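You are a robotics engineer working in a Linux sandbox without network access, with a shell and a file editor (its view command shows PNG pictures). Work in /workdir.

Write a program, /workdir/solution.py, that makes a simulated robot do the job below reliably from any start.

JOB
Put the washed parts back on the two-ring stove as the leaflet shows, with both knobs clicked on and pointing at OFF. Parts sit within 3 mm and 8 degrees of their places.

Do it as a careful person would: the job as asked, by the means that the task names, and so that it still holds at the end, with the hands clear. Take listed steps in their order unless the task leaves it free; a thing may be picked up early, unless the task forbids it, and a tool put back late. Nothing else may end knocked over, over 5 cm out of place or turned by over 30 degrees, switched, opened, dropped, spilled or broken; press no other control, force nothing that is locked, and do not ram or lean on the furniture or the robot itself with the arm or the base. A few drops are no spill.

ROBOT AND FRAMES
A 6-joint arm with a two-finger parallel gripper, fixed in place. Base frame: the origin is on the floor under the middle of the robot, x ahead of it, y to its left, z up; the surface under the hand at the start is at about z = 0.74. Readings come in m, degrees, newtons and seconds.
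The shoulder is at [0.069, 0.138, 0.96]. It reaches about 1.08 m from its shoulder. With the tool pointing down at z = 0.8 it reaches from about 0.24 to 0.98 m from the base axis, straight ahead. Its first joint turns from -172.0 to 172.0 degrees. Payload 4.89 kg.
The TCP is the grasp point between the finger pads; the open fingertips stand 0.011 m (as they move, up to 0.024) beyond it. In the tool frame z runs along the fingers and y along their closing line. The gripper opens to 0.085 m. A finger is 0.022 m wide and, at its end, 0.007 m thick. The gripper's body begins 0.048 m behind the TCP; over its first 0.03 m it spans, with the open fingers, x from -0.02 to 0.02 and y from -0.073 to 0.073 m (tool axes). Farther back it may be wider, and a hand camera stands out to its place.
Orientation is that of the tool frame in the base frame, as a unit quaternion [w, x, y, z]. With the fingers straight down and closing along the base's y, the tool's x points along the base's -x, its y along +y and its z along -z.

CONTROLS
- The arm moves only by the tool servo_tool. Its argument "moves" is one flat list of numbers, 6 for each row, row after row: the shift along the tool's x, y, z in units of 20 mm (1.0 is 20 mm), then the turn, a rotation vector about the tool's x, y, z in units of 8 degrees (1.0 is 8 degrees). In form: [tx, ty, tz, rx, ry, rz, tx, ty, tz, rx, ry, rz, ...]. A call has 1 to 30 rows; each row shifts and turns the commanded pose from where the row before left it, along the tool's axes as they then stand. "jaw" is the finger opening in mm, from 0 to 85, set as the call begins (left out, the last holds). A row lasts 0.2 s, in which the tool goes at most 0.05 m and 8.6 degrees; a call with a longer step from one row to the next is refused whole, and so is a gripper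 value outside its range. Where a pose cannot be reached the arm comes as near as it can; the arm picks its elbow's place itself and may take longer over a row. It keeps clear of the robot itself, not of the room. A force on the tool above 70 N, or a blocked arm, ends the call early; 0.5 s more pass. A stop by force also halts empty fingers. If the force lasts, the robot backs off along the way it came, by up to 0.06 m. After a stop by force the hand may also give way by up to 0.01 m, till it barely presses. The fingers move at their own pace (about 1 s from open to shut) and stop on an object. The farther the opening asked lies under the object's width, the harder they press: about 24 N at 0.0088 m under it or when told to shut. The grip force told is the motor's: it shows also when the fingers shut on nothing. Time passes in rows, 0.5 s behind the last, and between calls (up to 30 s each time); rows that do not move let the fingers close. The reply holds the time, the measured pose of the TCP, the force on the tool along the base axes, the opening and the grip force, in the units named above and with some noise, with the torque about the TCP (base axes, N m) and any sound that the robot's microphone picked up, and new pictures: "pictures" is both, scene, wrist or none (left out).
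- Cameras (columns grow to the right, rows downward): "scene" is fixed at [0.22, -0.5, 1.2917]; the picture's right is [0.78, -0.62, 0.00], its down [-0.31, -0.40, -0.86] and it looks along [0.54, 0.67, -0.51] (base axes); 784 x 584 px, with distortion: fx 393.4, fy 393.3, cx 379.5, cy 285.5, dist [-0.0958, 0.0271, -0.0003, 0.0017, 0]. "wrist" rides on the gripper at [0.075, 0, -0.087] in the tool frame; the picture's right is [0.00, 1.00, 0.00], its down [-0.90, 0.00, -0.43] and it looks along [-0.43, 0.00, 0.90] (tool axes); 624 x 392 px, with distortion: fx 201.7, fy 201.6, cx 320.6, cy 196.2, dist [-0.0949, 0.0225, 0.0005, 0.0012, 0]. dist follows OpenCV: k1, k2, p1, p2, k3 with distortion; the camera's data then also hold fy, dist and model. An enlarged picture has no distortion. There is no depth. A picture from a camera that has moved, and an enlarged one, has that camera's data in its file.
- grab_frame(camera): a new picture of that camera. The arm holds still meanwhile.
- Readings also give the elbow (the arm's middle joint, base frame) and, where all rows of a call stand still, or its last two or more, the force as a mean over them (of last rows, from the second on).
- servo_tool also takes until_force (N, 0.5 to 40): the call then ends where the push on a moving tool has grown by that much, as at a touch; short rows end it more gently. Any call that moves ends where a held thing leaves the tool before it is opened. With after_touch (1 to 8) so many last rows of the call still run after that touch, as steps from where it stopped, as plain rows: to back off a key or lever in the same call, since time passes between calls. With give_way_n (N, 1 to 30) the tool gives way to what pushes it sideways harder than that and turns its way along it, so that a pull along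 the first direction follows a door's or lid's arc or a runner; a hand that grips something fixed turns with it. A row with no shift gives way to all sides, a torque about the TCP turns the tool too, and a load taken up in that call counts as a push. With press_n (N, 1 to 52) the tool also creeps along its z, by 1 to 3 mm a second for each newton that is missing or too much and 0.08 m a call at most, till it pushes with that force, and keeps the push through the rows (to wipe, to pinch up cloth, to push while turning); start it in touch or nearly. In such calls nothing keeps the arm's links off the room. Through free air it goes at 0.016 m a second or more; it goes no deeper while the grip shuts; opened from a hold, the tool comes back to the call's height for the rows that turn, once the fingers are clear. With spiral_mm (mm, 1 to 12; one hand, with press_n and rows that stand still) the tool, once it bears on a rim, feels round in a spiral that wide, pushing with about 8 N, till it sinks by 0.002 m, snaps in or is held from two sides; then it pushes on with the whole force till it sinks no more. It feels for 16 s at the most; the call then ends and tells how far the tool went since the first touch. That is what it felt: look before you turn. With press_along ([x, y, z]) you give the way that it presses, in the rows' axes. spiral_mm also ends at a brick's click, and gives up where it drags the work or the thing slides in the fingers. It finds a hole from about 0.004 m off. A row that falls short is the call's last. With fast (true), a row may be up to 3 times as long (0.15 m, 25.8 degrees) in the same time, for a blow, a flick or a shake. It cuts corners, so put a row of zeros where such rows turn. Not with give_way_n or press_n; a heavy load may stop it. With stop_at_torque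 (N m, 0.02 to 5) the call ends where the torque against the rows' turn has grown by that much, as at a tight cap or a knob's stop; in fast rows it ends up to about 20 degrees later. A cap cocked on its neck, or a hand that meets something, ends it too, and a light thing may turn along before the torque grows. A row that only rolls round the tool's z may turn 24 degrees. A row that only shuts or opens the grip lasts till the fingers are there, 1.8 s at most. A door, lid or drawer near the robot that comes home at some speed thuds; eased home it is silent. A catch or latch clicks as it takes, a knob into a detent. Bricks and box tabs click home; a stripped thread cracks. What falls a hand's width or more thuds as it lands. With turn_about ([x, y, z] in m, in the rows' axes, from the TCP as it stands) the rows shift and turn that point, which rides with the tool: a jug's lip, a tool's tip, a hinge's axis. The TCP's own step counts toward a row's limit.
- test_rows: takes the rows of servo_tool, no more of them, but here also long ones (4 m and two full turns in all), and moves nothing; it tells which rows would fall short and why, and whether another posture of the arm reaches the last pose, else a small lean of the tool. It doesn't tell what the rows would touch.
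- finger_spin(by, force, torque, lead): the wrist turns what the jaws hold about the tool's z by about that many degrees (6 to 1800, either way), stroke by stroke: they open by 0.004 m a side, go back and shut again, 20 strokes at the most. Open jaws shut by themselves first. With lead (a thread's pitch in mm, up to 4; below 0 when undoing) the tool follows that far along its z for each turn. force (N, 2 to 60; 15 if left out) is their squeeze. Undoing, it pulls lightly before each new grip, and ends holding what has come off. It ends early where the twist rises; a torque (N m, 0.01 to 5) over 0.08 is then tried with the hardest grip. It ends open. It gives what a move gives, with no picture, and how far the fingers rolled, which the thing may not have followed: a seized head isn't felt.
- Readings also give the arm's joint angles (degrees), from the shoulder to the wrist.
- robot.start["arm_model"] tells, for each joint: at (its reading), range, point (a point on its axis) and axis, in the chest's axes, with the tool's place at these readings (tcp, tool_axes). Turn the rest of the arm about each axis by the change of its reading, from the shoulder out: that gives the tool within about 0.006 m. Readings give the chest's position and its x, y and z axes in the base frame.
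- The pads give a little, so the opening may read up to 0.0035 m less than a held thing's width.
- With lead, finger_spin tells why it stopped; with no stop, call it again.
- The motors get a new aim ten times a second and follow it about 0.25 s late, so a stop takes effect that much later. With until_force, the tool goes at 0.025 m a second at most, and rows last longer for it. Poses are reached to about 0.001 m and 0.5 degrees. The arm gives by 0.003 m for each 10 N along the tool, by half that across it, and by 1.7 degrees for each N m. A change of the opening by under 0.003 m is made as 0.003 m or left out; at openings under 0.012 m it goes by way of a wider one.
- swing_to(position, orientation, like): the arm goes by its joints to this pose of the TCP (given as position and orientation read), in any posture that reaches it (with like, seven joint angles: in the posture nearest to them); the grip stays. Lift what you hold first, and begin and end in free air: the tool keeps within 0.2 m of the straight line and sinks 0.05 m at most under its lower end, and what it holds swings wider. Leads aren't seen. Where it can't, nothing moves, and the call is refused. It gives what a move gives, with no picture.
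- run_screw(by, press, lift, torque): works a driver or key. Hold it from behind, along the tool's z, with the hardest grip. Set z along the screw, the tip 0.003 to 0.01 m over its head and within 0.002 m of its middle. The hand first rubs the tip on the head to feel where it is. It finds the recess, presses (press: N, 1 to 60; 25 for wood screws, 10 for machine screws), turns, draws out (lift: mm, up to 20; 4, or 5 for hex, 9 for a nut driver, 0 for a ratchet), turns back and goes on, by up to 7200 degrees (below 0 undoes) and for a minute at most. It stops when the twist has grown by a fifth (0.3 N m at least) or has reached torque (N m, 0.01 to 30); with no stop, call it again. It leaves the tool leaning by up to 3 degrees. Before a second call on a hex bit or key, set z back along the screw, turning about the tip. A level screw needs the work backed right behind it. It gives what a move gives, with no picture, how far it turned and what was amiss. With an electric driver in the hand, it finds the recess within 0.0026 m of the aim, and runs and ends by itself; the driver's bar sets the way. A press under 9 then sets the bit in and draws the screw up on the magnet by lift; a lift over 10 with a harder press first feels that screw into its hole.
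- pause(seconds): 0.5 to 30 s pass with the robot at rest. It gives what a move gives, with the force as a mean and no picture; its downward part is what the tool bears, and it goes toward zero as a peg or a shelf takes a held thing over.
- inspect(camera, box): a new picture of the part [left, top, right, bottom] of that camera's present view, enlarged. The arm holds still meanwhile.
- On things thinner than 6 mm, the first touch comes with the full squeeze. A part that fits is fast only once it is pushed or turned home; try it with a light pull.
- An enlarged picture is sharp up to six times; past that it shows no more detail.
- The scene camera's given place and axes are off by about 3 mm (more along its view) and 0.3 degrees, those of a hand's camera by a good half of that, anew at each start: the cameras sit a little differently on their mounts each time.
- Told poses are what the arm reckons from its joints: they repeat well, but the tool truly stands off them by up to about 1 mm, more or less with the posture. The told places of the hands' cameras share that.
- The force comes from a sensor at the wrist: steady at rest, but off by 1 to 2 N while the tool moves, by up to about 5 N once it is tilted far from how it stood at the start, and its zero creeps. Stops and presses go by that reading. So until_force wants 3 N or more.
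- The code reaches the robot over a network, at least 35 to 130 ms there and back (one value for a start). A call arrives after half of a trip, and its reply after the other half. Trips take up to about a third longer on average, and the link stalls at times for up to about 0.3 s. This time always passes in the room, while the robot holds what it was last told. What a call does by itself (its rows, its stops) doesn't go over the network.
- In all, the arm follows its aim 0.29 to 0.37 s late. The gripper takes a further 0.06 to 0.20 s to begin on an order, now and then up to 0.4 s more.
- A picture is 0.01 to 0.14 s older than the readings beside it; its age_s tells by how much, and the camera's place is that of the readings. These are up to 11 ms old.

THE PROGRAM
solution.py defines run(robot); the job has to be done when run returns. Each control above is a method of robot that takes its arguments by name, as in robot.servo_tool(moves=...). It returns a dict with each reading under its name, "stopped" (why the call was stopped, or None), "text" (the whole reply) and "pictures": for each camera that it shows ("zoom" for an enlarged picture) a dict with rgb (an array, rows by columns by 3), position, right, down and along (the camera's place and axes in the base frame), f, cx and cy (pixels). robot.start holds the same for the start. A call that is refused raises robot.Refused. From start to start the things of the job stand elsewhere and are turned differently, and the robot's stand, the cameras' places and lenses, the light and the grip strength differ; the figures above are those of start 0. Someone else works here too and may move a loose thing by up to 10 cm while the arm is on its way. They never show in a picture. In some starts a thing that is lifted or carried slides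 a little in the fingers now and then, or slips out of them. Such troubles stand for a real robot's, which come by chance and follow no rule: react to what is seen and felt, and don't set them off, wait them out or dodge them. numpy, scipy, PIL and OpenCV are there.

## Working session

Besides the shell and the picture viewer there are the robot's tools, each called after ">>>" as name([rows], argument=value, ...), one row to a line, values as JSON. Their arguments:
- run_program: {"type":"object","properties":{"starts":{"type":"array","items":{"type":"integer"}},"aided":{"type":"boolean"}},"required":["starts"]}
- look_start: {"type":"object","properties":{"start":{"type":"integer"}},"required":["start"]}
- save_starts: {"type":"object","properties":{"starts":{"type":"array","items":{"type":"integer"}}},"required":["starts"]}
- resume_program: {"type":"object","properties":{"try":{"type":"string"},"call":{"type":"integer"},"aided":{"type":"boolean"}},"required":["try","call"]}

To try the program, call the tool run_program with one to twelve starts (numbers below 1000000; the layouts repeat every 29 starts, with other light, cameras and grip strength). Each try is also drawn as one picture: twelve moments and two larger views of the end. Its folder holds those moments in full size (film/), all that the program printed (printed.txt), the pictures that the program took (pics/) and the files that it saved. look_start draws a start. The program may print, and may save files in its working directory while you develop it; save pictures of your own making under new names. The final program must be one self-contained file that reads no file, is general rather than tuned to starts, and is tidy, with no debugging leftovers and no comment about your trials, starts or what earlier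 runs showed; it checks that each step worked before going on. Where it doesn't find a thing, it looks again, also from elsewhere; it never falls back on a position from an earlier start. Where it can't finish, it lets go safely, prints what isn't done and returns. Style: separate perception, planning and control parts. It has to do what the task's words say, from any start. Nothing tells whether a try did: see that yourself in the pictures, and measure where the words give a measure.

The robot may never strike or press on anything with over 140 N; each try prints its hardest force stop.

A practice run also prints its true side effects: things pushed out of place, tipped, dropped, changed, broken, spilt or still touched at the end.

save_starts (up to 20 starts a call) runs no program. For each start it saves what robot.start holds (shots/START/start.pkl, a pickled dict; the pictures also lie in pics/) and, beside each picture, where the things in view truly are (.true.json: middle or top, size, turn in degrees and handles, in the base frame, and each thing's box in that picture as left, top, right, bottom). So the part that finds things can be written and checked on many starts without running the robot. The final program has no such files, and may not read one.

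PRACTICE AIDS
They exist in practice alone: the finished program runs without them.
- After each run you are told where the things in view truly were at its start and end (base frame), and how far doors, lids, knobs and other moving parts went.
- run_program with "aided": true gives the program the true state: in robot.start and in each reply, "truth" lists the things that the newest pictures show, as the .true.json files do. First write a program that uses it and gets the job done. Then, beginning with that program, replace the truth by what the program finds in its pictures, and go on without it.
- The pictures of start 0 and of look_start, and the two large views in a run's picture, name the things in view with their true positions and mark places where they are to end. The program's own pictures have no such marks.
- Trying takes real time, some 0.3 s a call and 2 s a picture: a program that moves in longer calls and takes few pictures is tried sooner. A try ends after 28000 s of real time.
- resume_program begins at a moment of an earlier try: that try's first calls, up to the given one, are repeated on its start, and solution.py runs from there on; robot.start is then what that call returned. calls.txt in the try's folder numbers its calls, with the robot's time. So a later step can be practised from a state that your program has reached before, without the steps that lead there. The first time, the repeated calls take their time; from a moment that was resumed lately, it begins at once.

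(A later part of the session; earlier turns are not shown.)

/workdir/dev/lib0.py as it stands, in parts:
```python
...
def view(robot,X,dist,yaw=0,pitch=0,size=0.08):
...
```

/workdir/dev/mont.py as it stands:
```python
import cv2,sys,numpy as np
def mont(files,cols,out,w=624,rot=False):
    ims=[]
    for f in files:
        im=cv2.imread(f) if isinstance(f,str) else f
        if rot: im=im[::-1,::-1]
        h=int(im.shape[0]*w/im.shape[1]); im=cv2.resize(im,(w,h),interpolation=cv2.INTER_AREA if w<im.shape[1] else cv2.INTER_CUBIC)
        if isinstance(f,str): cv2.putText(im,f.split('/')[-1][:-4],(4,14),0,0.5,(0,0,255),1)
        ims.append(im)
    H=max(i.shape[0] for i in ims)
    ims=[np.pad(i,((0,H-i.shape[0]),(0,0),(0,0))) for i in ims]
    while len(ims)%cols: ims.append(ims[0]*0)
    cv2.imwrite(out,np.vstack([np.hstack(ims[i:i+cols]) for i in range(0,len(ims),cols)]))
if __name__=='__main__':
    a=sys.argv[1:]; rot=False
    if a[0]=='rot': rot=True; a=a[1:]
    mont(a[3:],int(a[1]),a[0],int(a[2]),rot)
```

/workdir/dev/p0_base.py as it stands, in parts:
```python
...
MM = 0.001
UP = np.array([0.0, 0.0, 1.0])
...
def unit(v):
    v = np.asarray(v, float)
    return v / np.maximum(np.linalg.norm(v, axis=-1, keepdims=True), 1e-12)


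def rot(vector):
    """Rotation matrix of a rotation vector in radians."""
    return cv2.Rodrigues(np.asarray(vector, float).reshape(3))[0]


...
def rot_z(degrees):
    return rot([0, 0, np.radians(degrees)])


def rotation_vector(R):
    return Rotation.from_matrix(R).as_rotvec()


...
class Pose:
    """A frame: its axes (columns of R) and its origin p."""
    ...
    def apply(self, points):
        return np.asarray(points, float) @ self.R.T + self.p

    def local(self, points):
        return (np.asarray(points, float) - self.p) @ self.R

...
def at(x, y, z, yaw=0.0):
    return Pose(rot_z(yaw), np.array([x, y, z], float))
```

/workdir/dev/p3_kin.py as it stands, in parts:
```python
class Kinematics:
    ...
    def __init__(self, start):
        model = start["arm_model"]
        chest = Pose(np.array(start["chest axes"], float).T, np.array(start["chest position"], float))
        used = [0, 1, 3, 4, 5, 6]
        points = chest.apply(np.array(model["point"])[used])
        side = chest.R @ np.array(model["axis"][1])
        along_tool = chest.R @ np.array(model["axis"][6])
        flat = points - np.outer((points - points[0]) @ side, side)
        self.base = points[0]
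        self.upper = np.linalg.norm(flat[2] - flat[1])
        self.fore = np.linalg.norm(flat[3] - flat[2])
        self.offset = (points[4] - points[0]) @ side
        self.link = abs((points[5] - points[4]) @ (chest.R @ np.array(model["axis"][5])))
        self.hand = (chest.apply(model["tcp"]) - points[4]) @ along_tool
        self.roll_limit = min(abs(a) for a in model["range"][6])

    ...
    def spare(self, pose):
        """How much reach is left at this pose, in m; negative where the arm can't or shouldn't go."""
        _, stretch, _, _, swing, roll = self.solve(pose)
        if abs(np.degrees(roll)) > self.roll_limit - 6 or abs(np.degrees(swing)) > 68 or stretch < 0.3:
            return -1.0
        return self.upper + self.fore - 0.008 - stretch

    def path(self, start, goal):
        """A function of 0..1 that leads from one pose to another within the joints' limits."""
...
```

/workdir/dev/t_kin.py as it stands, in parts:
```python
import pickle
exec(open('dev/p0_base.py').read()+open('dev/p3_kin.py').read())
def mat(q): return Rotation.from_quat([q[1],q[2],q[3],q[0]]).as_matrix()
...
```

>>> run_program(starts=[16], aided=true)

```text
start 16: the program crashed; ended at 153 s after 80 calls; force stops 0; side effects: none; picture: runs/009_start16/film.png
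truly, at the start (base frame, m): two-ring stove middle [0.775, 0.08, 0.786], turned -90.0 degrees; drip pan middle [0.63, 0.36, 0.758], turned -90.0 degrees; large burner middle [0.729, 0.54, 0.756], turned -177.0 degrees; large flame ring middle [0.619, 0.476, 0.758], turned -99.0 degrees; large burner cover middle [0.582, 0.246, 0.758], turned 165.0 degrees; pan support middle [0.805, 0.375, 0.781], turned -101.0 degrees; drip pan middle [0.591, -0.207, 0.758], turned -150.0 degrees; small burner middle [0.737, -0.355, 0.768], turned -8.0 degrees; small flame ring middle [0.616, -0.402, 0.746], turned -94.0 degrees; small burner cover middle [0.605, -0.085, 0.758], turned -90.0 degrees; pan support middle [0.805, -0.215, 0.781], turned -79.0 degrees; coffee pot trivet middle [0.605, 0.08, 0.759], turned -90.0 degrees; gas knob middle [0.569, 0.171, 0.763], turned 168.0 degrees; gas knob middle [0.569, -0.027, 0.763], turned 63.0 degrees; stove parts board middle [0.73, 0.08, 0.75], turned -90.0 degrees
truly, at the end (base frame, m): two-ring stove middle [0.775, 0.08, 0.786], turned -90.0 degrees; drip pan middle [0.63, 0.36, 0.758], turned -90.0 degrees; large burner middle [0.729, 0.54, 0.756], turned -177.0 degrees; large flame ring middle [0.619, 0.476, 0.758], turned -99.0 degrees; large burner cover middle [0.582, 0.246, 0.758], turned 165.0 degrees; pan support middle [0.805, 0.375, 0.781], turned -101.0 degrees; small burner middle [0.737, -0.355, 0.768], turned -8.0 degrees; small burner cover middle [0.605, -0.085, 0.758], turned -90.0 degrees; pan support middle [0.805, -0.215, 0.781], turned -79.0 degrees; coffee pot trivet middle [0.605, 0.08, 0.759], turned -90.0 degrees; gas knob middle [0.569, 0.171, 0.763], turned 168.0 degrees; gas knob middle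 [0.569, -0.027, 0.763], turned 63.0 degrees; stove parts board middle [0.73, 0.08, 0.75], turned -90.0 degrees
truly, parts that move: churn crank turns from 0 (shut) to 360 (open) degrees: 0 at the start, 0 to 0 on the way, 0 at the end
.768] -8.0
   (array([-1.64, -0.59,  2.35]), array([-0.14, -0.22, -0.2 ]))
   (array([0.14, 0.28, 0.05]), array([0.01, 0.12, 0.14]))
   (array([ 0.08,  0.15, -0.35]), array([-0.18, -0.01, -0.22]))
large flame ring [0.619 0.476 0.758] -99.0
   (array([-2.51, -0.39,  2.75]), array([ 0.16,  0.26, -0.02]))
   (array([ 0.37, -0.24, -0.35]), array([ 0.1 , -0.22,  0.08]))
   (array([-0.36,  0.28, -0.35]), array([-0.08, -0.02,  0.09]))
small flame ring [ 0.616 -0.402  0.746] -94.0
   (array([ 0.38, -0.49,  1.05]), array([-0.22,  0.24,  0.18]))
   (array([0.01, 0.98, 0.45]), array([ 0.07, -0.1 , -0.08]))
   (array([-0.04, -0.27, -0.55]), array([-0.04,  0.08, -0.05]))
large burner cover [0.582 0.246 0.758] 165.0
   (array([0.88, 0.02, 2.45]), array([ 0.28, -0.13,  0.03]))
   (array([-0.03,  0.12, -0.35]), array([-0.33,  0.2 , -0.3 ]))
   (array([-1.33, -0.14, -0.25]), array([ 0.24, -0.08,  0.41]))
small burner cover [ 0.605 -0.085  0.758] -90.0
   (array([ 0.  , -0.44,  0.65]), array([ 0.06,  0.12, -0.16]))
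   (array([ 0.23, -0.02, -0.05]), array([-0.1 , -0.25, -0.13]))
   (array([-0.15,  0.67, -0.15]), array([-0.  ,  0.15,  0.31]))
coffee pot trivet [0.605 0.08  0.759] -90.0
   (array([ 0.79, -0.44,  0.55]), array([ 0.13,  0.08, -0.2 ]))
   (array([-0.21,  0.4 , -0.05]), array([-0.19, -0.24,  0.29]))
   (array([-0.11, -0.51, -0.45]), array([ 0.13,  0.17, -0.36]))
gas knob [0.569 0.171 0.763] 168.0
   (array([ 0.38,  0.16, -0.15]), array([-0.24, -0.02,  0.02]))
Traceback (most recent call last):
  File "solution.py", line 217, in run
    look(a,c,0.24 if n=='pan support' else 0.2,az+yaw,pitch,t['size'][0]*1.3)
    ~~~~^^^^^^^^^^^^^^^^^^^^^^^^^^^^^^^^^^^^^^^^^^^^^^^^^^^^^^^^^^^^^^^^^^^^^
  File "solution.py", line 201, in look
    a.travel(P); print('  ',a.err(P))
    ~~~~~~~~^^^
  File "solution.py", line 183, in travel
    def travel(s,goal,**k): return s.send(s.rows(s.kin.path(s.pose,goal),0.045)+[np.zeros(6)],**k)
                                                 ~~~~~~~~~~^^^^^^^^^^^^^
  File "solution.py", line 146, in path
    a, b = self.solve(start), self.solve(goal)
                              ~~~~~~~~~~^^^^^^
  File "solution.py", line 116, in solve
    z = pose.axis
        ^^^^^^^^^
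AttributeError: 'NoneType' object has no attribute 'axis'
```

```bash
cd /workdir; ls runs; F=($(ls runs/009_start16/pics/*_zoom.png)); python3 dev/mont.py pics/m.png 4 480 ${F[@]:0:16}
```

```text
003_start1
004_start1
005_start1
006_start1
007_start2
008_start16
009_start16
```

View /workdir/pics/m.png

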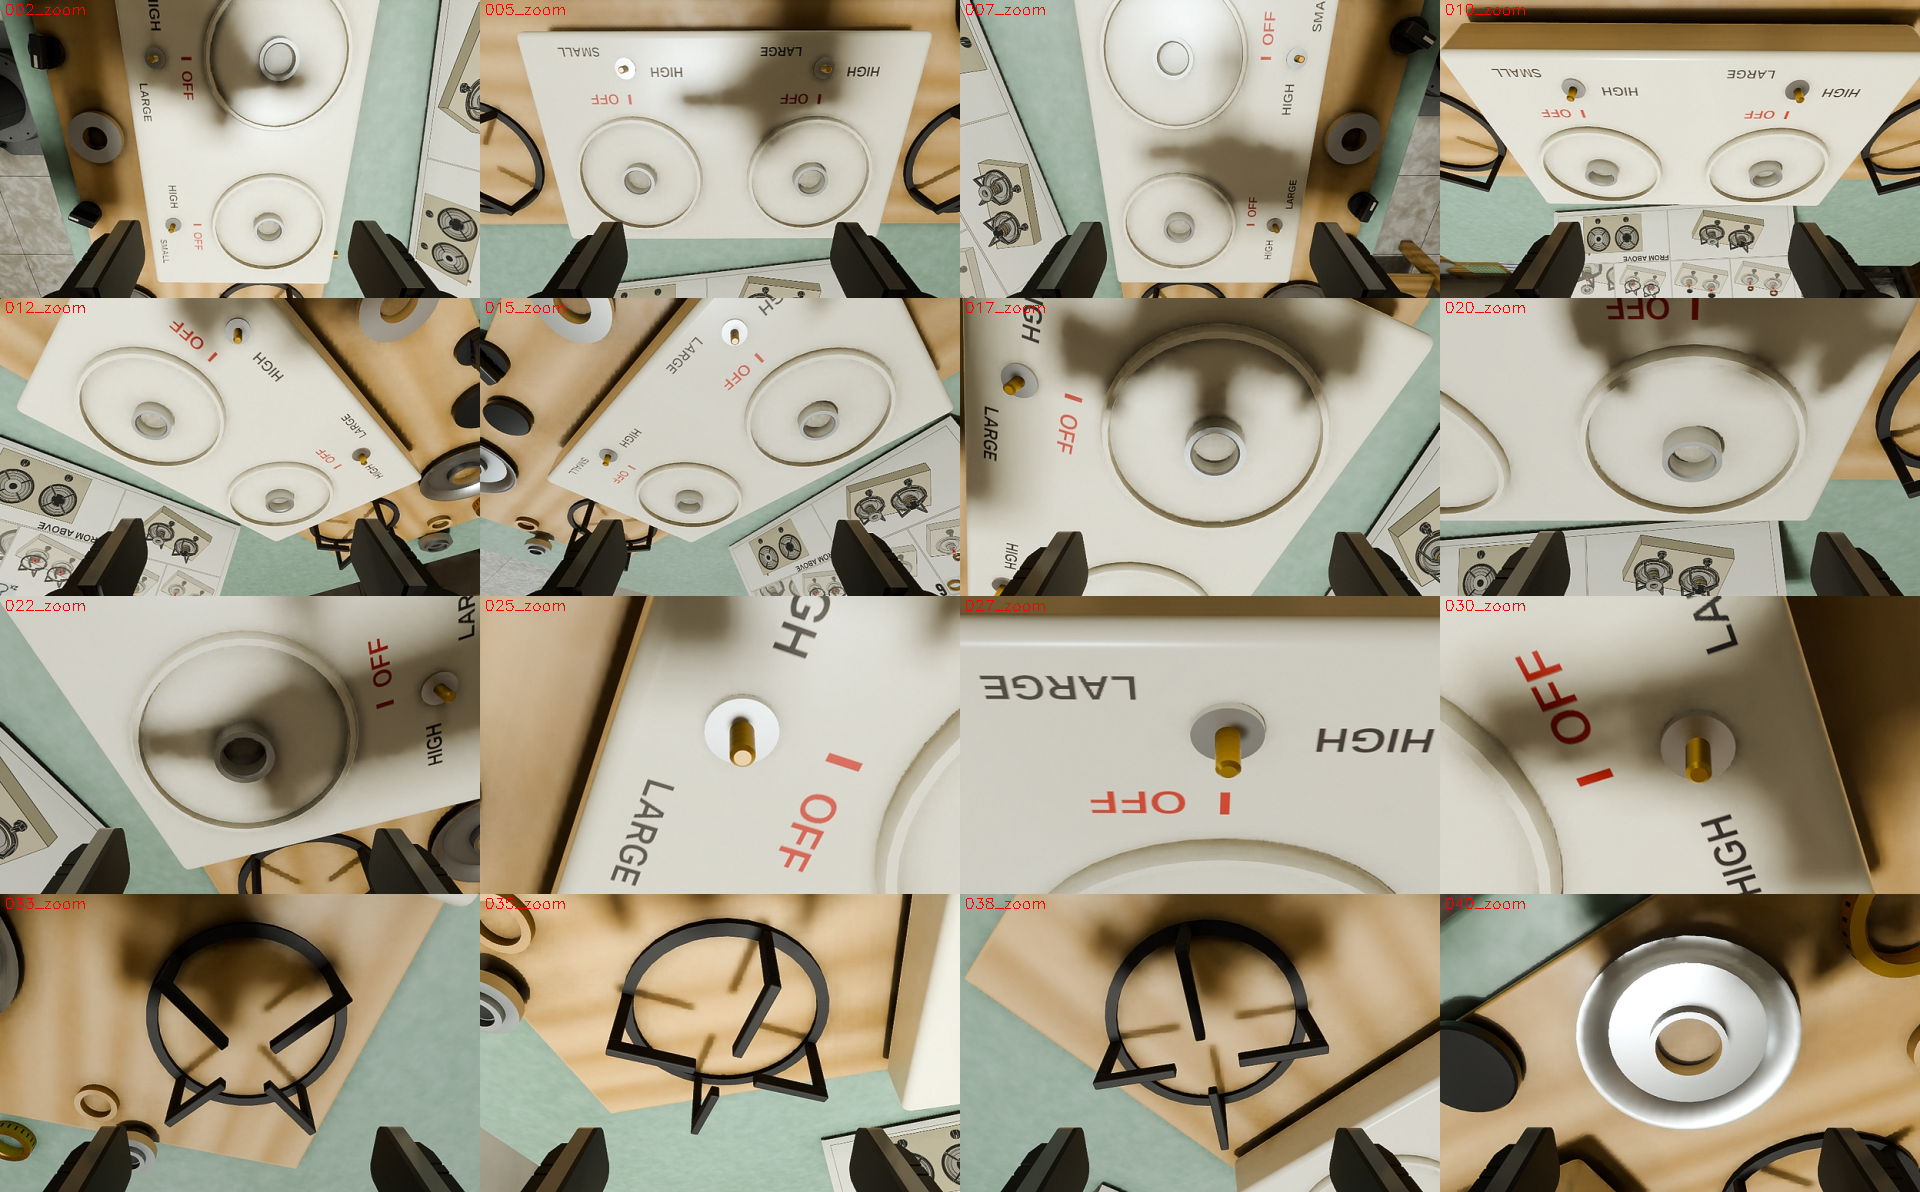

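```bash
cd /workdir; sed -i 's/stretch < 0.3:/stretch < 0.22:/' dev/p3_kin.py
cat > dev/meas0.py <<'E'
exec(open('dev/p0_base.py').read())
import json,glob
def load(f):
    d=json.load(open(f[:-4]+'.json')); d['rgb']=cv2.imread(f)[:,:,::-1].copy(); return d
def cam(d): return Pose(np.column_stack([d['right'],d['down'],d['along']]),np.array(d['position'],float))
def edge_maps(rgb):
    img=np.sqrt(rgb.astype(np.float32)+8)
    def tensor(s):
        g=cv2.GaussianBlur(img,(0,0),s); gx=cv2.Sobel(g,cv2.CV_32F,1,0)/8; gy=cv2.Sobel(g,cv2.CV_32F,0,1)/8
        return (gx*gx).sum(2),(gx*gy).sum(2),(gy*gy).sum(2)
    xx,xy,yy=tensor(0.9); a,b,c=tensor(2.5)
    mag=np.sqrt(xx+yy); sharp=np.maximum(mag-np.sqrt(a+c),0)
    ang=0.5*np.arctan2(2*xy,xx-yy)
    H,W=mag.shape; X,Y=np.meshgrid(np.arange(W,dtype=np.float32),np.arange(H,dtype=np.float32))
    dx,dy=np.cos(ang),np.sin(ang)
    peak=(mag>=cv2.remap(mag,X+dx,Y+dy,1))&(mag>=cv2.remap(mag,X-dx,Y-dy,1))
    noise=np.median(sharp); 
    tau=max(4*noise,0.03)
    w=peak*sharp**3/(sharp**3+tau**3)
    return w,ang,noise
if __name__=='__main__':
    F=sorted(glob.glob('runs/009_start16/pics/*_zoom.png'))
    out=[]
    for f in [F[1],F[7],F[15],F[18],F[22],F[25],'runs/005_start1/pics/083_zoom.png','runs/005_start1/pics/046_zoom.png','shots/5/pics/000_wrist.png']:
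        d=load(f); w,a,n=edge_maps(d['rgb']); print(n)
        out.append(cv2.cvtColor((255-255*w).astype(np.uint8),cv2.COLOR_GRAY2BGR))
    import sys; sys.path.insert(0,'dev'); from mont import mont
    mont(out,3,'pics/m.png',624)
E
python3 dev/meas0.py
```

```text
0.007321669
0.008351788
0.006448947
0.006917324
0.008452167
0.007886578
0.005681183
0.0074124103
0.0503662
```

View /workdir/pics/m.png

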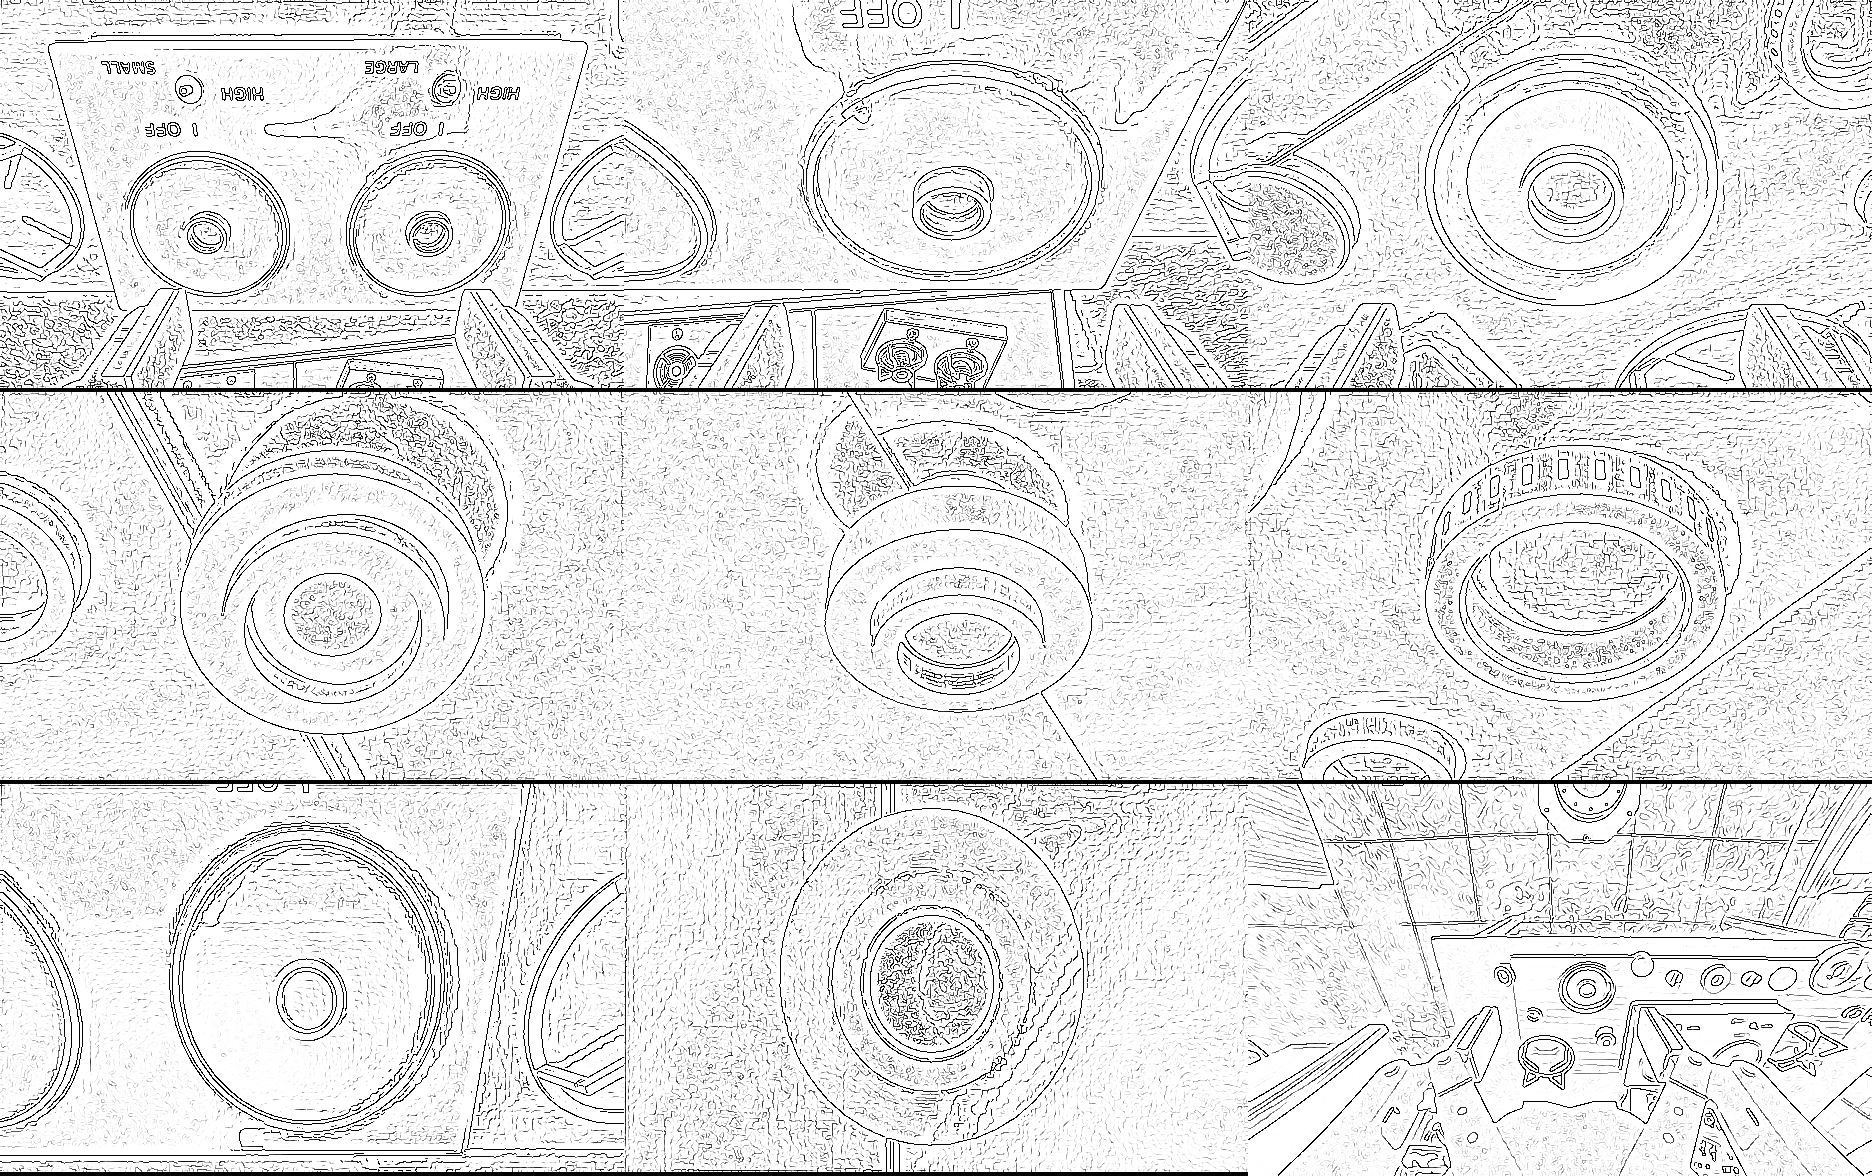

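```bash
cd /workdir; cat > dev/p1_shapes.py <<'E'

class Turned:
    """A solid of revolution about an upright axis, from its (radius, height) outline in mm."""
    CELL = 0.25

    def __init__(self, outline, centre=(0.0, 0.0)):
        self.outline = np.array(outline, float)
        self.centre = np.array([*centre, 0.0]) * MM
        self.floor = self.outline[:, 1].min() - 1
        cells = np.round((self.outline - [0, self.floor]) / self.CELL).astype(np.int32)
        solid = np.zeros((cells[:, 1].max() + 4, cells[:, 0].max() + 4), np.uint8)
        cv2.fillPoly(solid, [cells], 1)
        self.core = cv2.erode(solid, np.ones((3, 3), np.uint8)).astype(bool)
        span = 2 * self.outline[:, 0].max() + np.ptp(self.outline[:, 1])
        self.steps = np.geomspace(0.7, 0.8 * span, 22) * MM

    def hides(self, points, rays):
        q = ((points - self.centre)[:, None] + rays[:, None] * self.steps[:, None]) / (MM * self.CELL)
        col = np.minimum(np.hypot(q[..., 0], q[..., 1]) + 0.5, self.core.shape[1] - 1).astype(int)
        row = np.clip(q[..., 2] - self.floor / self.CELL + 0.5, 0, self.core.shape[0] - 1).astype(int)
        return self.core[row, col].any(axis=1)

    def surface(self, spacing):
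        """Points all over the solid's skin."""
        rings = []
        for a, b in zip(self.outline, np.roll(self.outline, -1, axis=0)):
            for r, z in np.linspace(a, b, int(np.linalg.norm(b - a) / spacing) + 1, endpoint=False):
                rings.append(circle(r, z, count=int(2 * np.pi * r / spacing) + 1)[0])
        return np.vstack(rings) + self.centre


class Block:
    """A box given by its spans in mm, turned about z."""

    def __init__(self, xs, ys, zs, yaw=0.0):
        self.low, self.high = np.array([xs, ys, zs], float).T * MM
        self.R = rot_z(yaw)

    def hides(self, points, rays):
        start, way = points @ self.R, rays @ self.R
        way = np.where(np.abs(way) < 1e-9, 1e-9, way)
        a, b = (self.low + 0.15 * MM - start) / way, (self.high - 0.15 * MM - start) / way
        enter, leave = np.minimum(a, b).max(axis=1), np.maximum(a, b).min(axis=1)
        return leave > np.maximum(enter, 0)

    def surface(self, spacing):
        axes = [np.linspace(a, b, int((b - a) / MM / spacing) + 2) for a, b in zip(self.low, self.high)]
        grid = np.stack(np.meshgrid(*axes), axis=-1).reshape(-1, 3)
        return grid[((grid == self.low) | (grid == self.high)).any(axis=1)] @ self.R.T


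def circle(radius, z, centre=(0.0, 0.0), count=None):
    """An edge as (points, tangents, length per point); sizes are in mm."""
    count = count or int(np.clip(2 * np.pi * radius / 2.5, 20, 90))
    a = np.arange(count) * 2 * np.pi / count
    points = np.column_stack([centre[0] + radius * np.cos(a), centre[1] + radius * np.sin(a), np.full(count, z)])
    tangents = np.column_stack([-np.sin(a), np.cos(a), np.zeros(count)])
    return points * MM, tangents, np.full(count, 2 * np.pi * radius / count * MM)


def segment(a, b, yaw=0.0, spacing=2.5):
    a, b = np.array(a, float) @ rot_z(yaw).T, np.array(b, float) @ rot_z(yaw).T
    length = np.linalg.norm(b - a)
    count = max(2, int(length / spacing))
    points = a + np.outer((np.arange(count) + 0.5) / count, b - a)
    return points * MM, np.tile(unit(b - a), (count, 1)), np.full(count, length / count * MM)


def rectangle(xs, ys, z, yaw=0.0, spacing=2.5):
    corners = [(xs[0], ys[0], z), (xs[1], ys[0], z), (xs[1], ys[1], z), (xs[0], ys[1], z)]
    return [segment(a, b, yaw, spacing) for a, b in zip(corners, corners[1:] + corners[:1])]


class Shape:
    """The solids of a thing and the edges that it shows in a picture."""

    def __init__(self, solids, edges):
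        self.solids = solids
        self.points, self.tangents, self.lengths = (np.concatenate(column) for column in zip(*edges))
        self.edge_index = np.concatenate([np.full(len(e[0]), i) for i, e in enumerate(edges)])
        self.skin = np.vstack([solid.surface(3.0) for solid in solids])
        self.radius = np.hypot(*self.skin[:, :2].T).max()
        self.height = self.skin[:, 2].max()
        self.middle = UP * (self.height + self.skin[:, 2].min()) / 2

    def hides(self, points, eye):
        """Which of these points the shape hides from the eye, all in its own frame."""
        rays = unit(eye - points)
        return np.any([solid.hides(points, rays) for solid in self.solids], axis=0)

E
cat > dev/p2_vision.py <<'E'

class View:
    """One picture with its camera, and the sharp edges found in it."""

    def __init__(self, picture, correction=None):
        self.rgb = np.asarray(picture["rgb"])
        axes = np.column_stack([picture["right"], picture["down"], picture["along"]])
        self.told = Pose(Rotation.from_matrix(axes).as_matrix(), np.array(picture["position"], float))
        self.camera = self.told if correction is None else self.told @ correction
        self.focal = np.array([picture["f"], picture.get("fy", picture["f"])], float)
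        self.centre = np.array([picture["cx"], picture["cy"]], float)
        self.distortion = picture.get("dist")
        self.in_the_way = []
        self.edges = self._find_edges()
        self._spread = {}

    def _find_edges(self):
        """Per pixel: the strength w (0 to 1) of a thin edge, and w times cos and sin of its doubled direction."""
        image = np.sqrt(self.rgb.astype(np.float32) + 50)

        def tensor(sigma):
            smooth = cv2.GaussianBlur(image, (0, 0), sigma)
            gx, gy = cv2.Sobel(smooth, cv2.CV_32F, 1, 0) / 8, cv2.Sobel(smooth, cv2.CV_32F, 0, 1) / 8
            return (gx * gx).sum(axis=2), (gx * gy).sum(axis=2), (gy * gy).sum(axis=2)

        xx, xy, yy = tensor(0.9)
        wide = tensor(2.5)
        slope = np.sqrt(xx + yy)
        sharp = np.maximum(slope - 0.9 * np.sqrt(wide[0] + wide[2]), 0)
        angle = 0.5 * np.arctan2(2 * xy, xx - yy)
        v, u = np.indices(slope.shape, np.float32)
        du, dv = np.cos(angle), np.sin(angle)
        ridge = slope >= np.maximum(cv2.remap(slope, u + du, v + dv, cv2.INTER_LINEAR),
                                    cv2.remap(slope, u - du, v - dv, cv2.INTER_LINEAR))
        grain = cv2.medianBlur(np.clip(sharp * 2000, 0, 255).astype(np.uint8), 21) / np.float32(2000)
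        limit = np.clip(6 * grain, 0.045, 0.15)
        w = ridge * sharp ** 3 / (sharp ** 3 + limit ** 3)
        return np.dstack([w, w * np.cos(2 * angle), w * np.sin(2 * angle)]).astype(np.float32)

    def project(self, points):
        q = self.camera.local(points)
        uv = q[..., :2] / np.maximum(q[..., 2:], 1e-3)
        if self.distortion is not None:
            k1, k2, p1, p2 = self.distortion[:4]
            u, v = uv[..., 0], uv[..., 1]
            r2 = u * u + v * v
            uv = uv * (1 + k1 * r2 + k2 * r2 * r2)[..., None] + np.stack(
                [2 * p1 * u * v + p2 * (r2 + 2 * u * u), p1 * (r2 + 2 * v * v) + 2 * p2 * u * v], axis=-1)
        return uv * self.focal + self.centre

    def shows(self, points, margin=2):
        """Which points lie in the picture with nothing known in front of them."""
        points = np.atleast_2d(points)
        uv = self.project(points)
        seen = ((uv >= margin) & (uv < np.array(self.rgb.shape[1::-1]) - margin)).all(axis=1)
        for shape, pose in self.in_the_way:
            seen &= ~shape.hides(pose.local(points), pose.local(self.camera.p))
        return seen

    def pixel_size(self, point):
        return float(self.camera.local(point)[2] / self.focal[0])

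    def colours(self, points):
        uv = np.clip(np.round(self.project(points)).astype(int), 0, np.array(self.rgb.shape[1::-1]) - 1)
        return self.rgb[uv[:, 1], uv[:, 0]].astype(float)

    def across(self, points, tangents):
        """Each edge point's pixel, the edge's normal there, the way in space that this stands for, and px per m."""
        uv = self.project(points)
        run = unit(self.project(points + tangents * MM) - uv)
        normal = np.column_stack([-run[:, 1], run[:, 0]])
        way = unit(np.cross(points - self.camera.p, tangents))
        scale = ((self.project(points + way * MM) - uv) * normal).sum(axis=1) / MM
        return uv, normal, way * np.sign(scale)[:, None], np.maximum(np.abs(scale), 1e-6)

    def profiles(self, uv, normal, offsets):
        """The strength of parallel edges at these offsets across each edge point."""
        spots = (uv[:, None] + normal[:, None] * offsets[:, None]).astype(np.float32)
        w, c, s = np.moveaxis(cv2.remap(self.edges, spots[..., 0], spots[..., 1], cv2.INTER_LINEAR), -1, 0)
        doubled = 2 * np.arctan2(normal[:, 1], normal[:, 0])[:, None]
        agreement = np.maximum(c * np.cos(doubled) + s * np.sin(doubled), 0) / (w + 1e-6)
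        return w * agreement ** 6


def visible_edges(shape, pose, view):
    """Indices of the shape's edge points that the view should show."""
    index = np.flatnonzero(view.shows(pose.apply(shape.points)))
    return index[~shape.hides(shape.points[index], pose.local(view.camera.p))]


def pull_of_edges(shape, pose, view, index, tolerance):
    """For the given edge points: where they are, which way and how far the picture pulls them, and how surely."""
    points = pose.apply(shape.points[index])
    uv, normal, way, scale = view.across(points, shape.tangents[index] @ pose.R.T)
    sigma = np.maximum(tolerance * scale, 1.0)[:, None]
    reach = int(np.ceil(2.5 * np.median(sigma)))
    offsets = np.arange(-reach, reach + 1.0)
    weights = view.profiles(uv, normal, offsets) * np.exp(-0.5 * (offsets / sigma) ** 2)
    total = weights.sum(axis=1)
    return points, way, (weights @ offsets) / (total + 1e-9) / scale, total / (total + 0.3), scale

E
cat > dev/meas.py <<'E'
import json,glob,sys
exec(open('dev/p0_base.py').read()+open('dev/p1_shapes.py').read()+open('dev/p2_vision.py').read())
sys.path.insert(0,'dev'); from mont import mont
def load(f):
    d=json.load(open(f[:-4]+'.json')); d['rgb']=cv2.imread(f)[:,:,::-1].copy(); return d
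def draw(view,items):
    im=np.ascontiguousarray(view.rgb[:,:,::-1]).copy()
    for shape,pose in items:
        i=visible_edges(shape,pose,view)
        for u in view.project(pose.apply(shape.points[i])):
            cv2.circle(im,(int(round(u[0]*16)),int(round(u[1]*16))),14,(255,0,255),-1,cv2.LINE_AA,4)
    return im
def solve(build,params,free,viewsets,corr,fit_corr,sigmas,prior=None):
    """build(params)->list of (shape,pose); generic numeric fit"""
    params=dict(params)
    for sg in sigmas:
        items=build(params)
        D=[]
        for k in free:
            q=dict(params); q[k]+=0.001
            D.append([(p2.apply(s2.points)-p1.apply(s1.points))/0.001 if len(s1.points)==len(s2.points) else 0*s1.points for (s1,p1),(s2,p2) in zip(items,build(q))])
        n=len(free)+6; H=np.zeros((n,n)); g=np.zeros(n); res=[]
        for j,((shape,pose),views) in enumerate(zip(items,viewsets)):
            for v in views:
                v.camera=v.told@corr
                i=visible_edges(shape,pose,v)
                if len(i)<3: continue
                X,m,d,w,sc=pull_of_edges(shape,pose,v,i,sg*MM)
                ml=m@v.camera.R; Xl=v.camera.local(X)
                J=np.column_stack([(D[k][j][i]*m).sum(1) for k in range(len(free))]+[-ml*MM*fit_corr,-np.cross(Xl,ml)*np.radians(0.1)*fit_corr])/MM
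                H+=J.T@(J*w[:,None]); g+=J.T@(w*d/MM); res.append(np.sqrt((w*d*d).sum()/w.sum())/MM)
        x=np.linalg.solve(H+np.eye(n)*0.3,g)
        for k,dx in zip(free,x): params[k]+=dx
        corr=corr@Pose(rot(x[-3:]*np.radians(0.1)),x[-6:-3]*MM)
    return params,corr,np.round(res,2)
class Light(Shape):
    def __init__(self, solids, edges):
        self.solids = solids
        self.points, self.tangents, self.lengths = (np.concatenate(column) for column in zip(*edges))
E
cat > dev/m1.py <<'E'
exec(open('dev/meas.py').read())
F=sorted(glob.glob('runs/009_start16/pics/*_zoom.png'))
V=[View(load(f)) for f in F[:12]]
def build(p):
    solids=[Block((-110,110),(-180,180),(-50,0))]; edges=[]
    for s in (1,-1):
        c=(p['wx'],s*p['wy'])
        solids+=[Turned([(p['ri'],0),(p['ri'],p['rz']),(p['ro'],p['rz']),(p['ro'],0)],c),Turned([(p['si'],0),(p['si'],p['sz']),(p['so'],p['sz']),(p['so'],0)],c)]
        edges+=[circle(r,z,c,60) for r,z in ((p['ri'],p['rz']),(p['ro'],p['rz']),(p['ri'],0),(p['ro'],0),(p['si'],p['sz']),(p['so'],p['sz']),(p['so'],0))]
        c=(p['kx'],s*p['ky'])
        solids+=[Turned([(0,0),(0,p['pz']),(3,p['pz']),(3,p['bz']),(p['br'],p['bz']),(p['br'],0)],c)]
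        edges+=[circle(p['br'],p['bz'],c,20),circle(p['pr'],p['pz'],c,20)]
    e=rectangle((-108,108),(-178,178),-1,spacing=8)
    for k,(P,T,L) in enumerate(e):
        P[:,0]*=p['hx']/108; P[:,1]*=p['hy']/178
    solids[0]=Block((-107,107),(-177,177),(-50,0))
    return [(Light(solids,edges+e),at(p['x']*MM,p['y']*MM,p['z']*MM,p['yaw']))]
p=dict(x=775,y=80,z=807,yaw=0,wx=25,wy=85,ri=62,ro=66,rz=6,si=12.7,so=16,sz=14,kx=-80,ky=85,pz=14,pr=2,br=9,bz=2,hx=109,hy=179)
corr=Pose(np.eye(3),np.zeros(3))
p,corr,res=solve(build,p,['x','y','z','yaw','wx','wy','kx'],[V],corr,1,[3]*5+[2]*5)
p,corr,res=solve(build,p,list(p),[V],corr,1,[1.5]*8+[1]*8+[0.6]*8+[0.35]*10)
print({k:round(float(v),2) for k,v in p.items()},corr.p*1000,np.degrees(rotation_vector(corr.R)),res)
import pickle; pickle.dump((corr.R,corr.p),open('dev/corr16.pkl','wb'))
mont([draw(V[i],build(p)) for i in (1,4,6,7,9,10)],3,'pics/m.png',624)
E
time python3 dev/m1.py
```

```text
{'x': 774.58, 'y': 79.62, 'z': 805.85, 'yaw': -0.17, 'wx': 28.36, 'wy': 88.25, 'ri': 60.86, 'ro': 64.93, 'rz': -0.01, 'si': 13.88, 'so': 16.88, 'sz': 12.99, 'kx': -79.9, 'ky': 88.11, 'pz': 15.24, 'pr': 2.08, 'br': 9.33, 'bz': 2.04, 'hx': 109.26, 'hy': 179.03} [-2.82712754  1.05510518 -2.0185281 ] [-0.1194094  -0.00613033 -0.04723076] [0.33 0.3  0.33 0.44 0.4  0.43 0.32 0.26 0.27 0.3  0.35 0.25]
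real	0m4.543s
user	0m4.400s
sys	0m0.169s
```

View /workdir/pics/m.png

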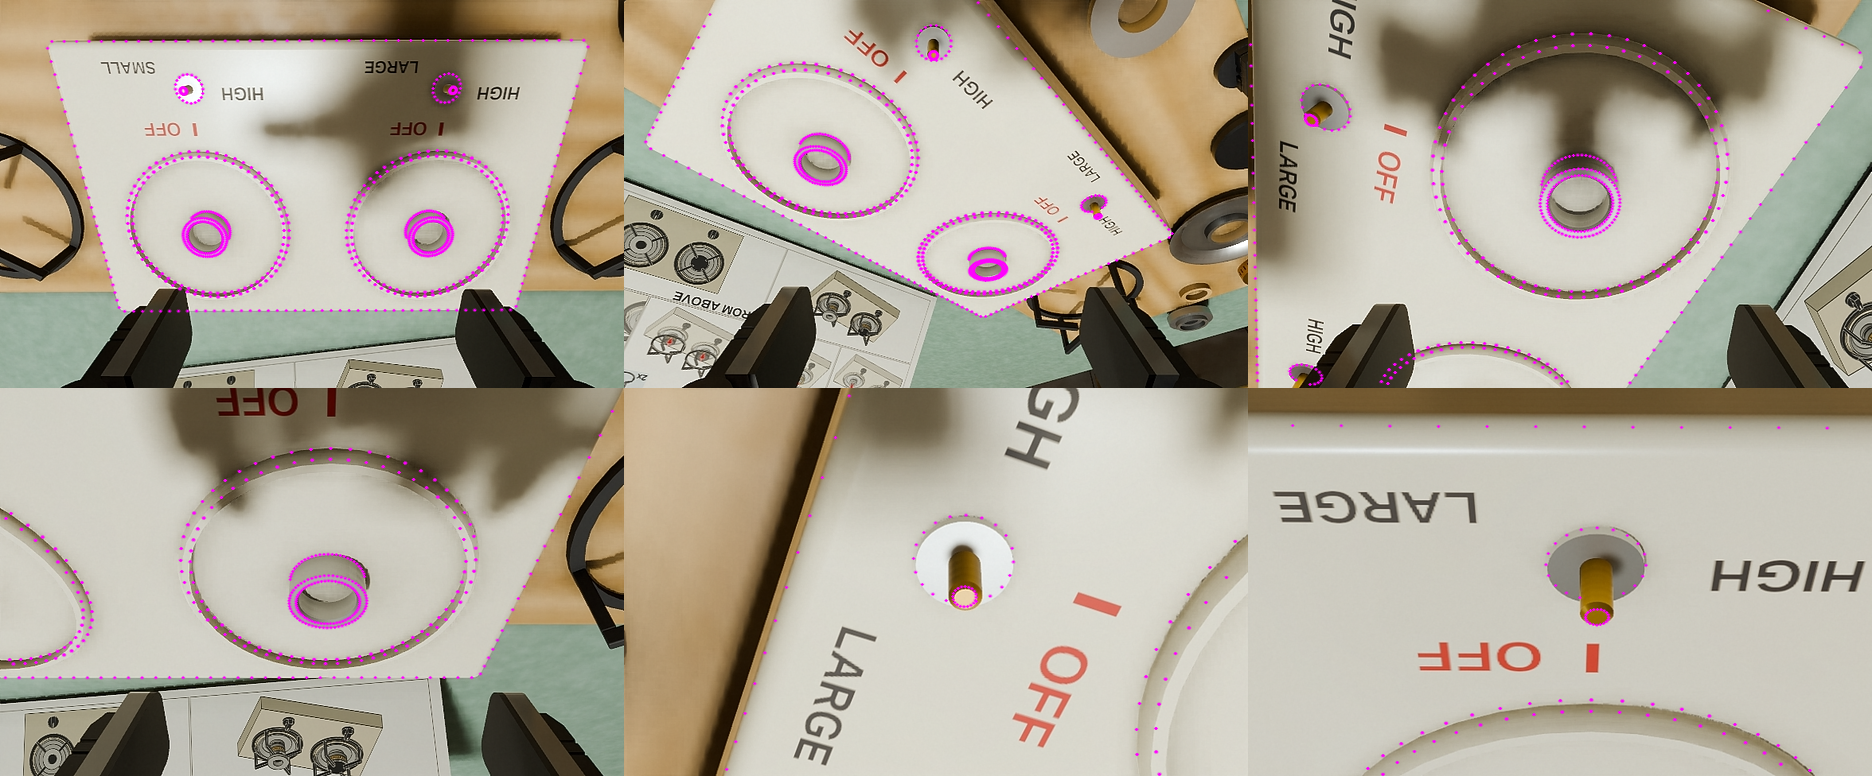

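```bash
cd /workdir; cat >> dev/meas.py <<'E'
def hough(views,pose,rs,zs,centres=((0,0),),top=12):
    a=np.arange(90)*2*np.pi/90; S=np.zeros((len(zs),len(rs)))
    for c in centres:
      for v in views:
        for iz,z in enumerate(zs):
            P=np.stack([c[0]+np.outer(rs,np.cos(a)),c[1]+np.outer(rs,np.sin(a)),np.full((len(rs),90),z)],-1).reshape(-1,3)*MM
            T=np.tile(np.column_stack([-np.sin(a),np.cos(a),0*a]),(len(rs),1))
            uv,n,_,_=v.across(pose.apply(P),T@pose.R.T)
            S[iz]+=v.profiles(uv,n,np.array([-.7,0,.7])).max(1).reshape(len(rs),90).mean(1)
    S/=len(views)*len(centres)
    pk=np.argwhere((S==ndimage.maximum_filter(S,(9,5)))&(S>0.1)); pk=sorted(pk,key=lambda k:-S[tuple(k)])[:top]
    print('  ',[(round(float(rs[j]),1),round(float(zs[i]),1),round(float(S[i,j]),2)) for i,j in pk])
    return S
E
cat > dev/m2.py <<'E'
exec(open('dev/meas.py').read())
import pickle; corr=Pose(*pickle.load(open('dev/corr16.pkl','rb')))
F=sorted(glob.glob('runs/009_start16/pics/*_zoom.png'))
V=[View(load(f),corr) for f in F[:12]]
P=at(.77458,.07962,.80585,-0.17)
S=hough(V[:9],P,np.arange(8,72,0.25),np.arange(-4,20,0.25),[(28.2,88.1)])
cv2.imwrite('pics/m.png',cv2.resize(np.clip(S[::-1]*400,0,255).astype(np.uint8),None,fx=4,fy=4))
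hough(V[9:],P,np.arange(1,12,0.15),np.arange(-4,20,0.25),[(-80,88.1)])
E
time python3 dev/m2.py
```

```text
   [(60.0, 6.8, 0.62), (17.0, 12.8, 0.59), (13.8, 13.5, 0.54), (59.8, 1.2, 0.54), (60.8, 0.0, 0.53), (61.8, 4.5, 0.48), (63.2, -2.2, 0.45), (65.2, 0.5, 0.41), (16.8, 0.5, 0.38), (63.8, 3.0, 0.37), (12.8, 1.0, 0.36), (15.0, -1.8, 0.33)]
   [(8.9, 3.5, 0.51), (2.9, 14.2, 0.45), (1.9, 15.5, 0.36), (2.9, 3.5, 0.27), (2.0, -0.2, 0.12), (2.9, 6.5, 0.12), (2.8, 11.0, 0.11), (6.1, -2.0, 0.1)]
real	0m9.577s
user	0m9.625s
sys	0m0.065s
```

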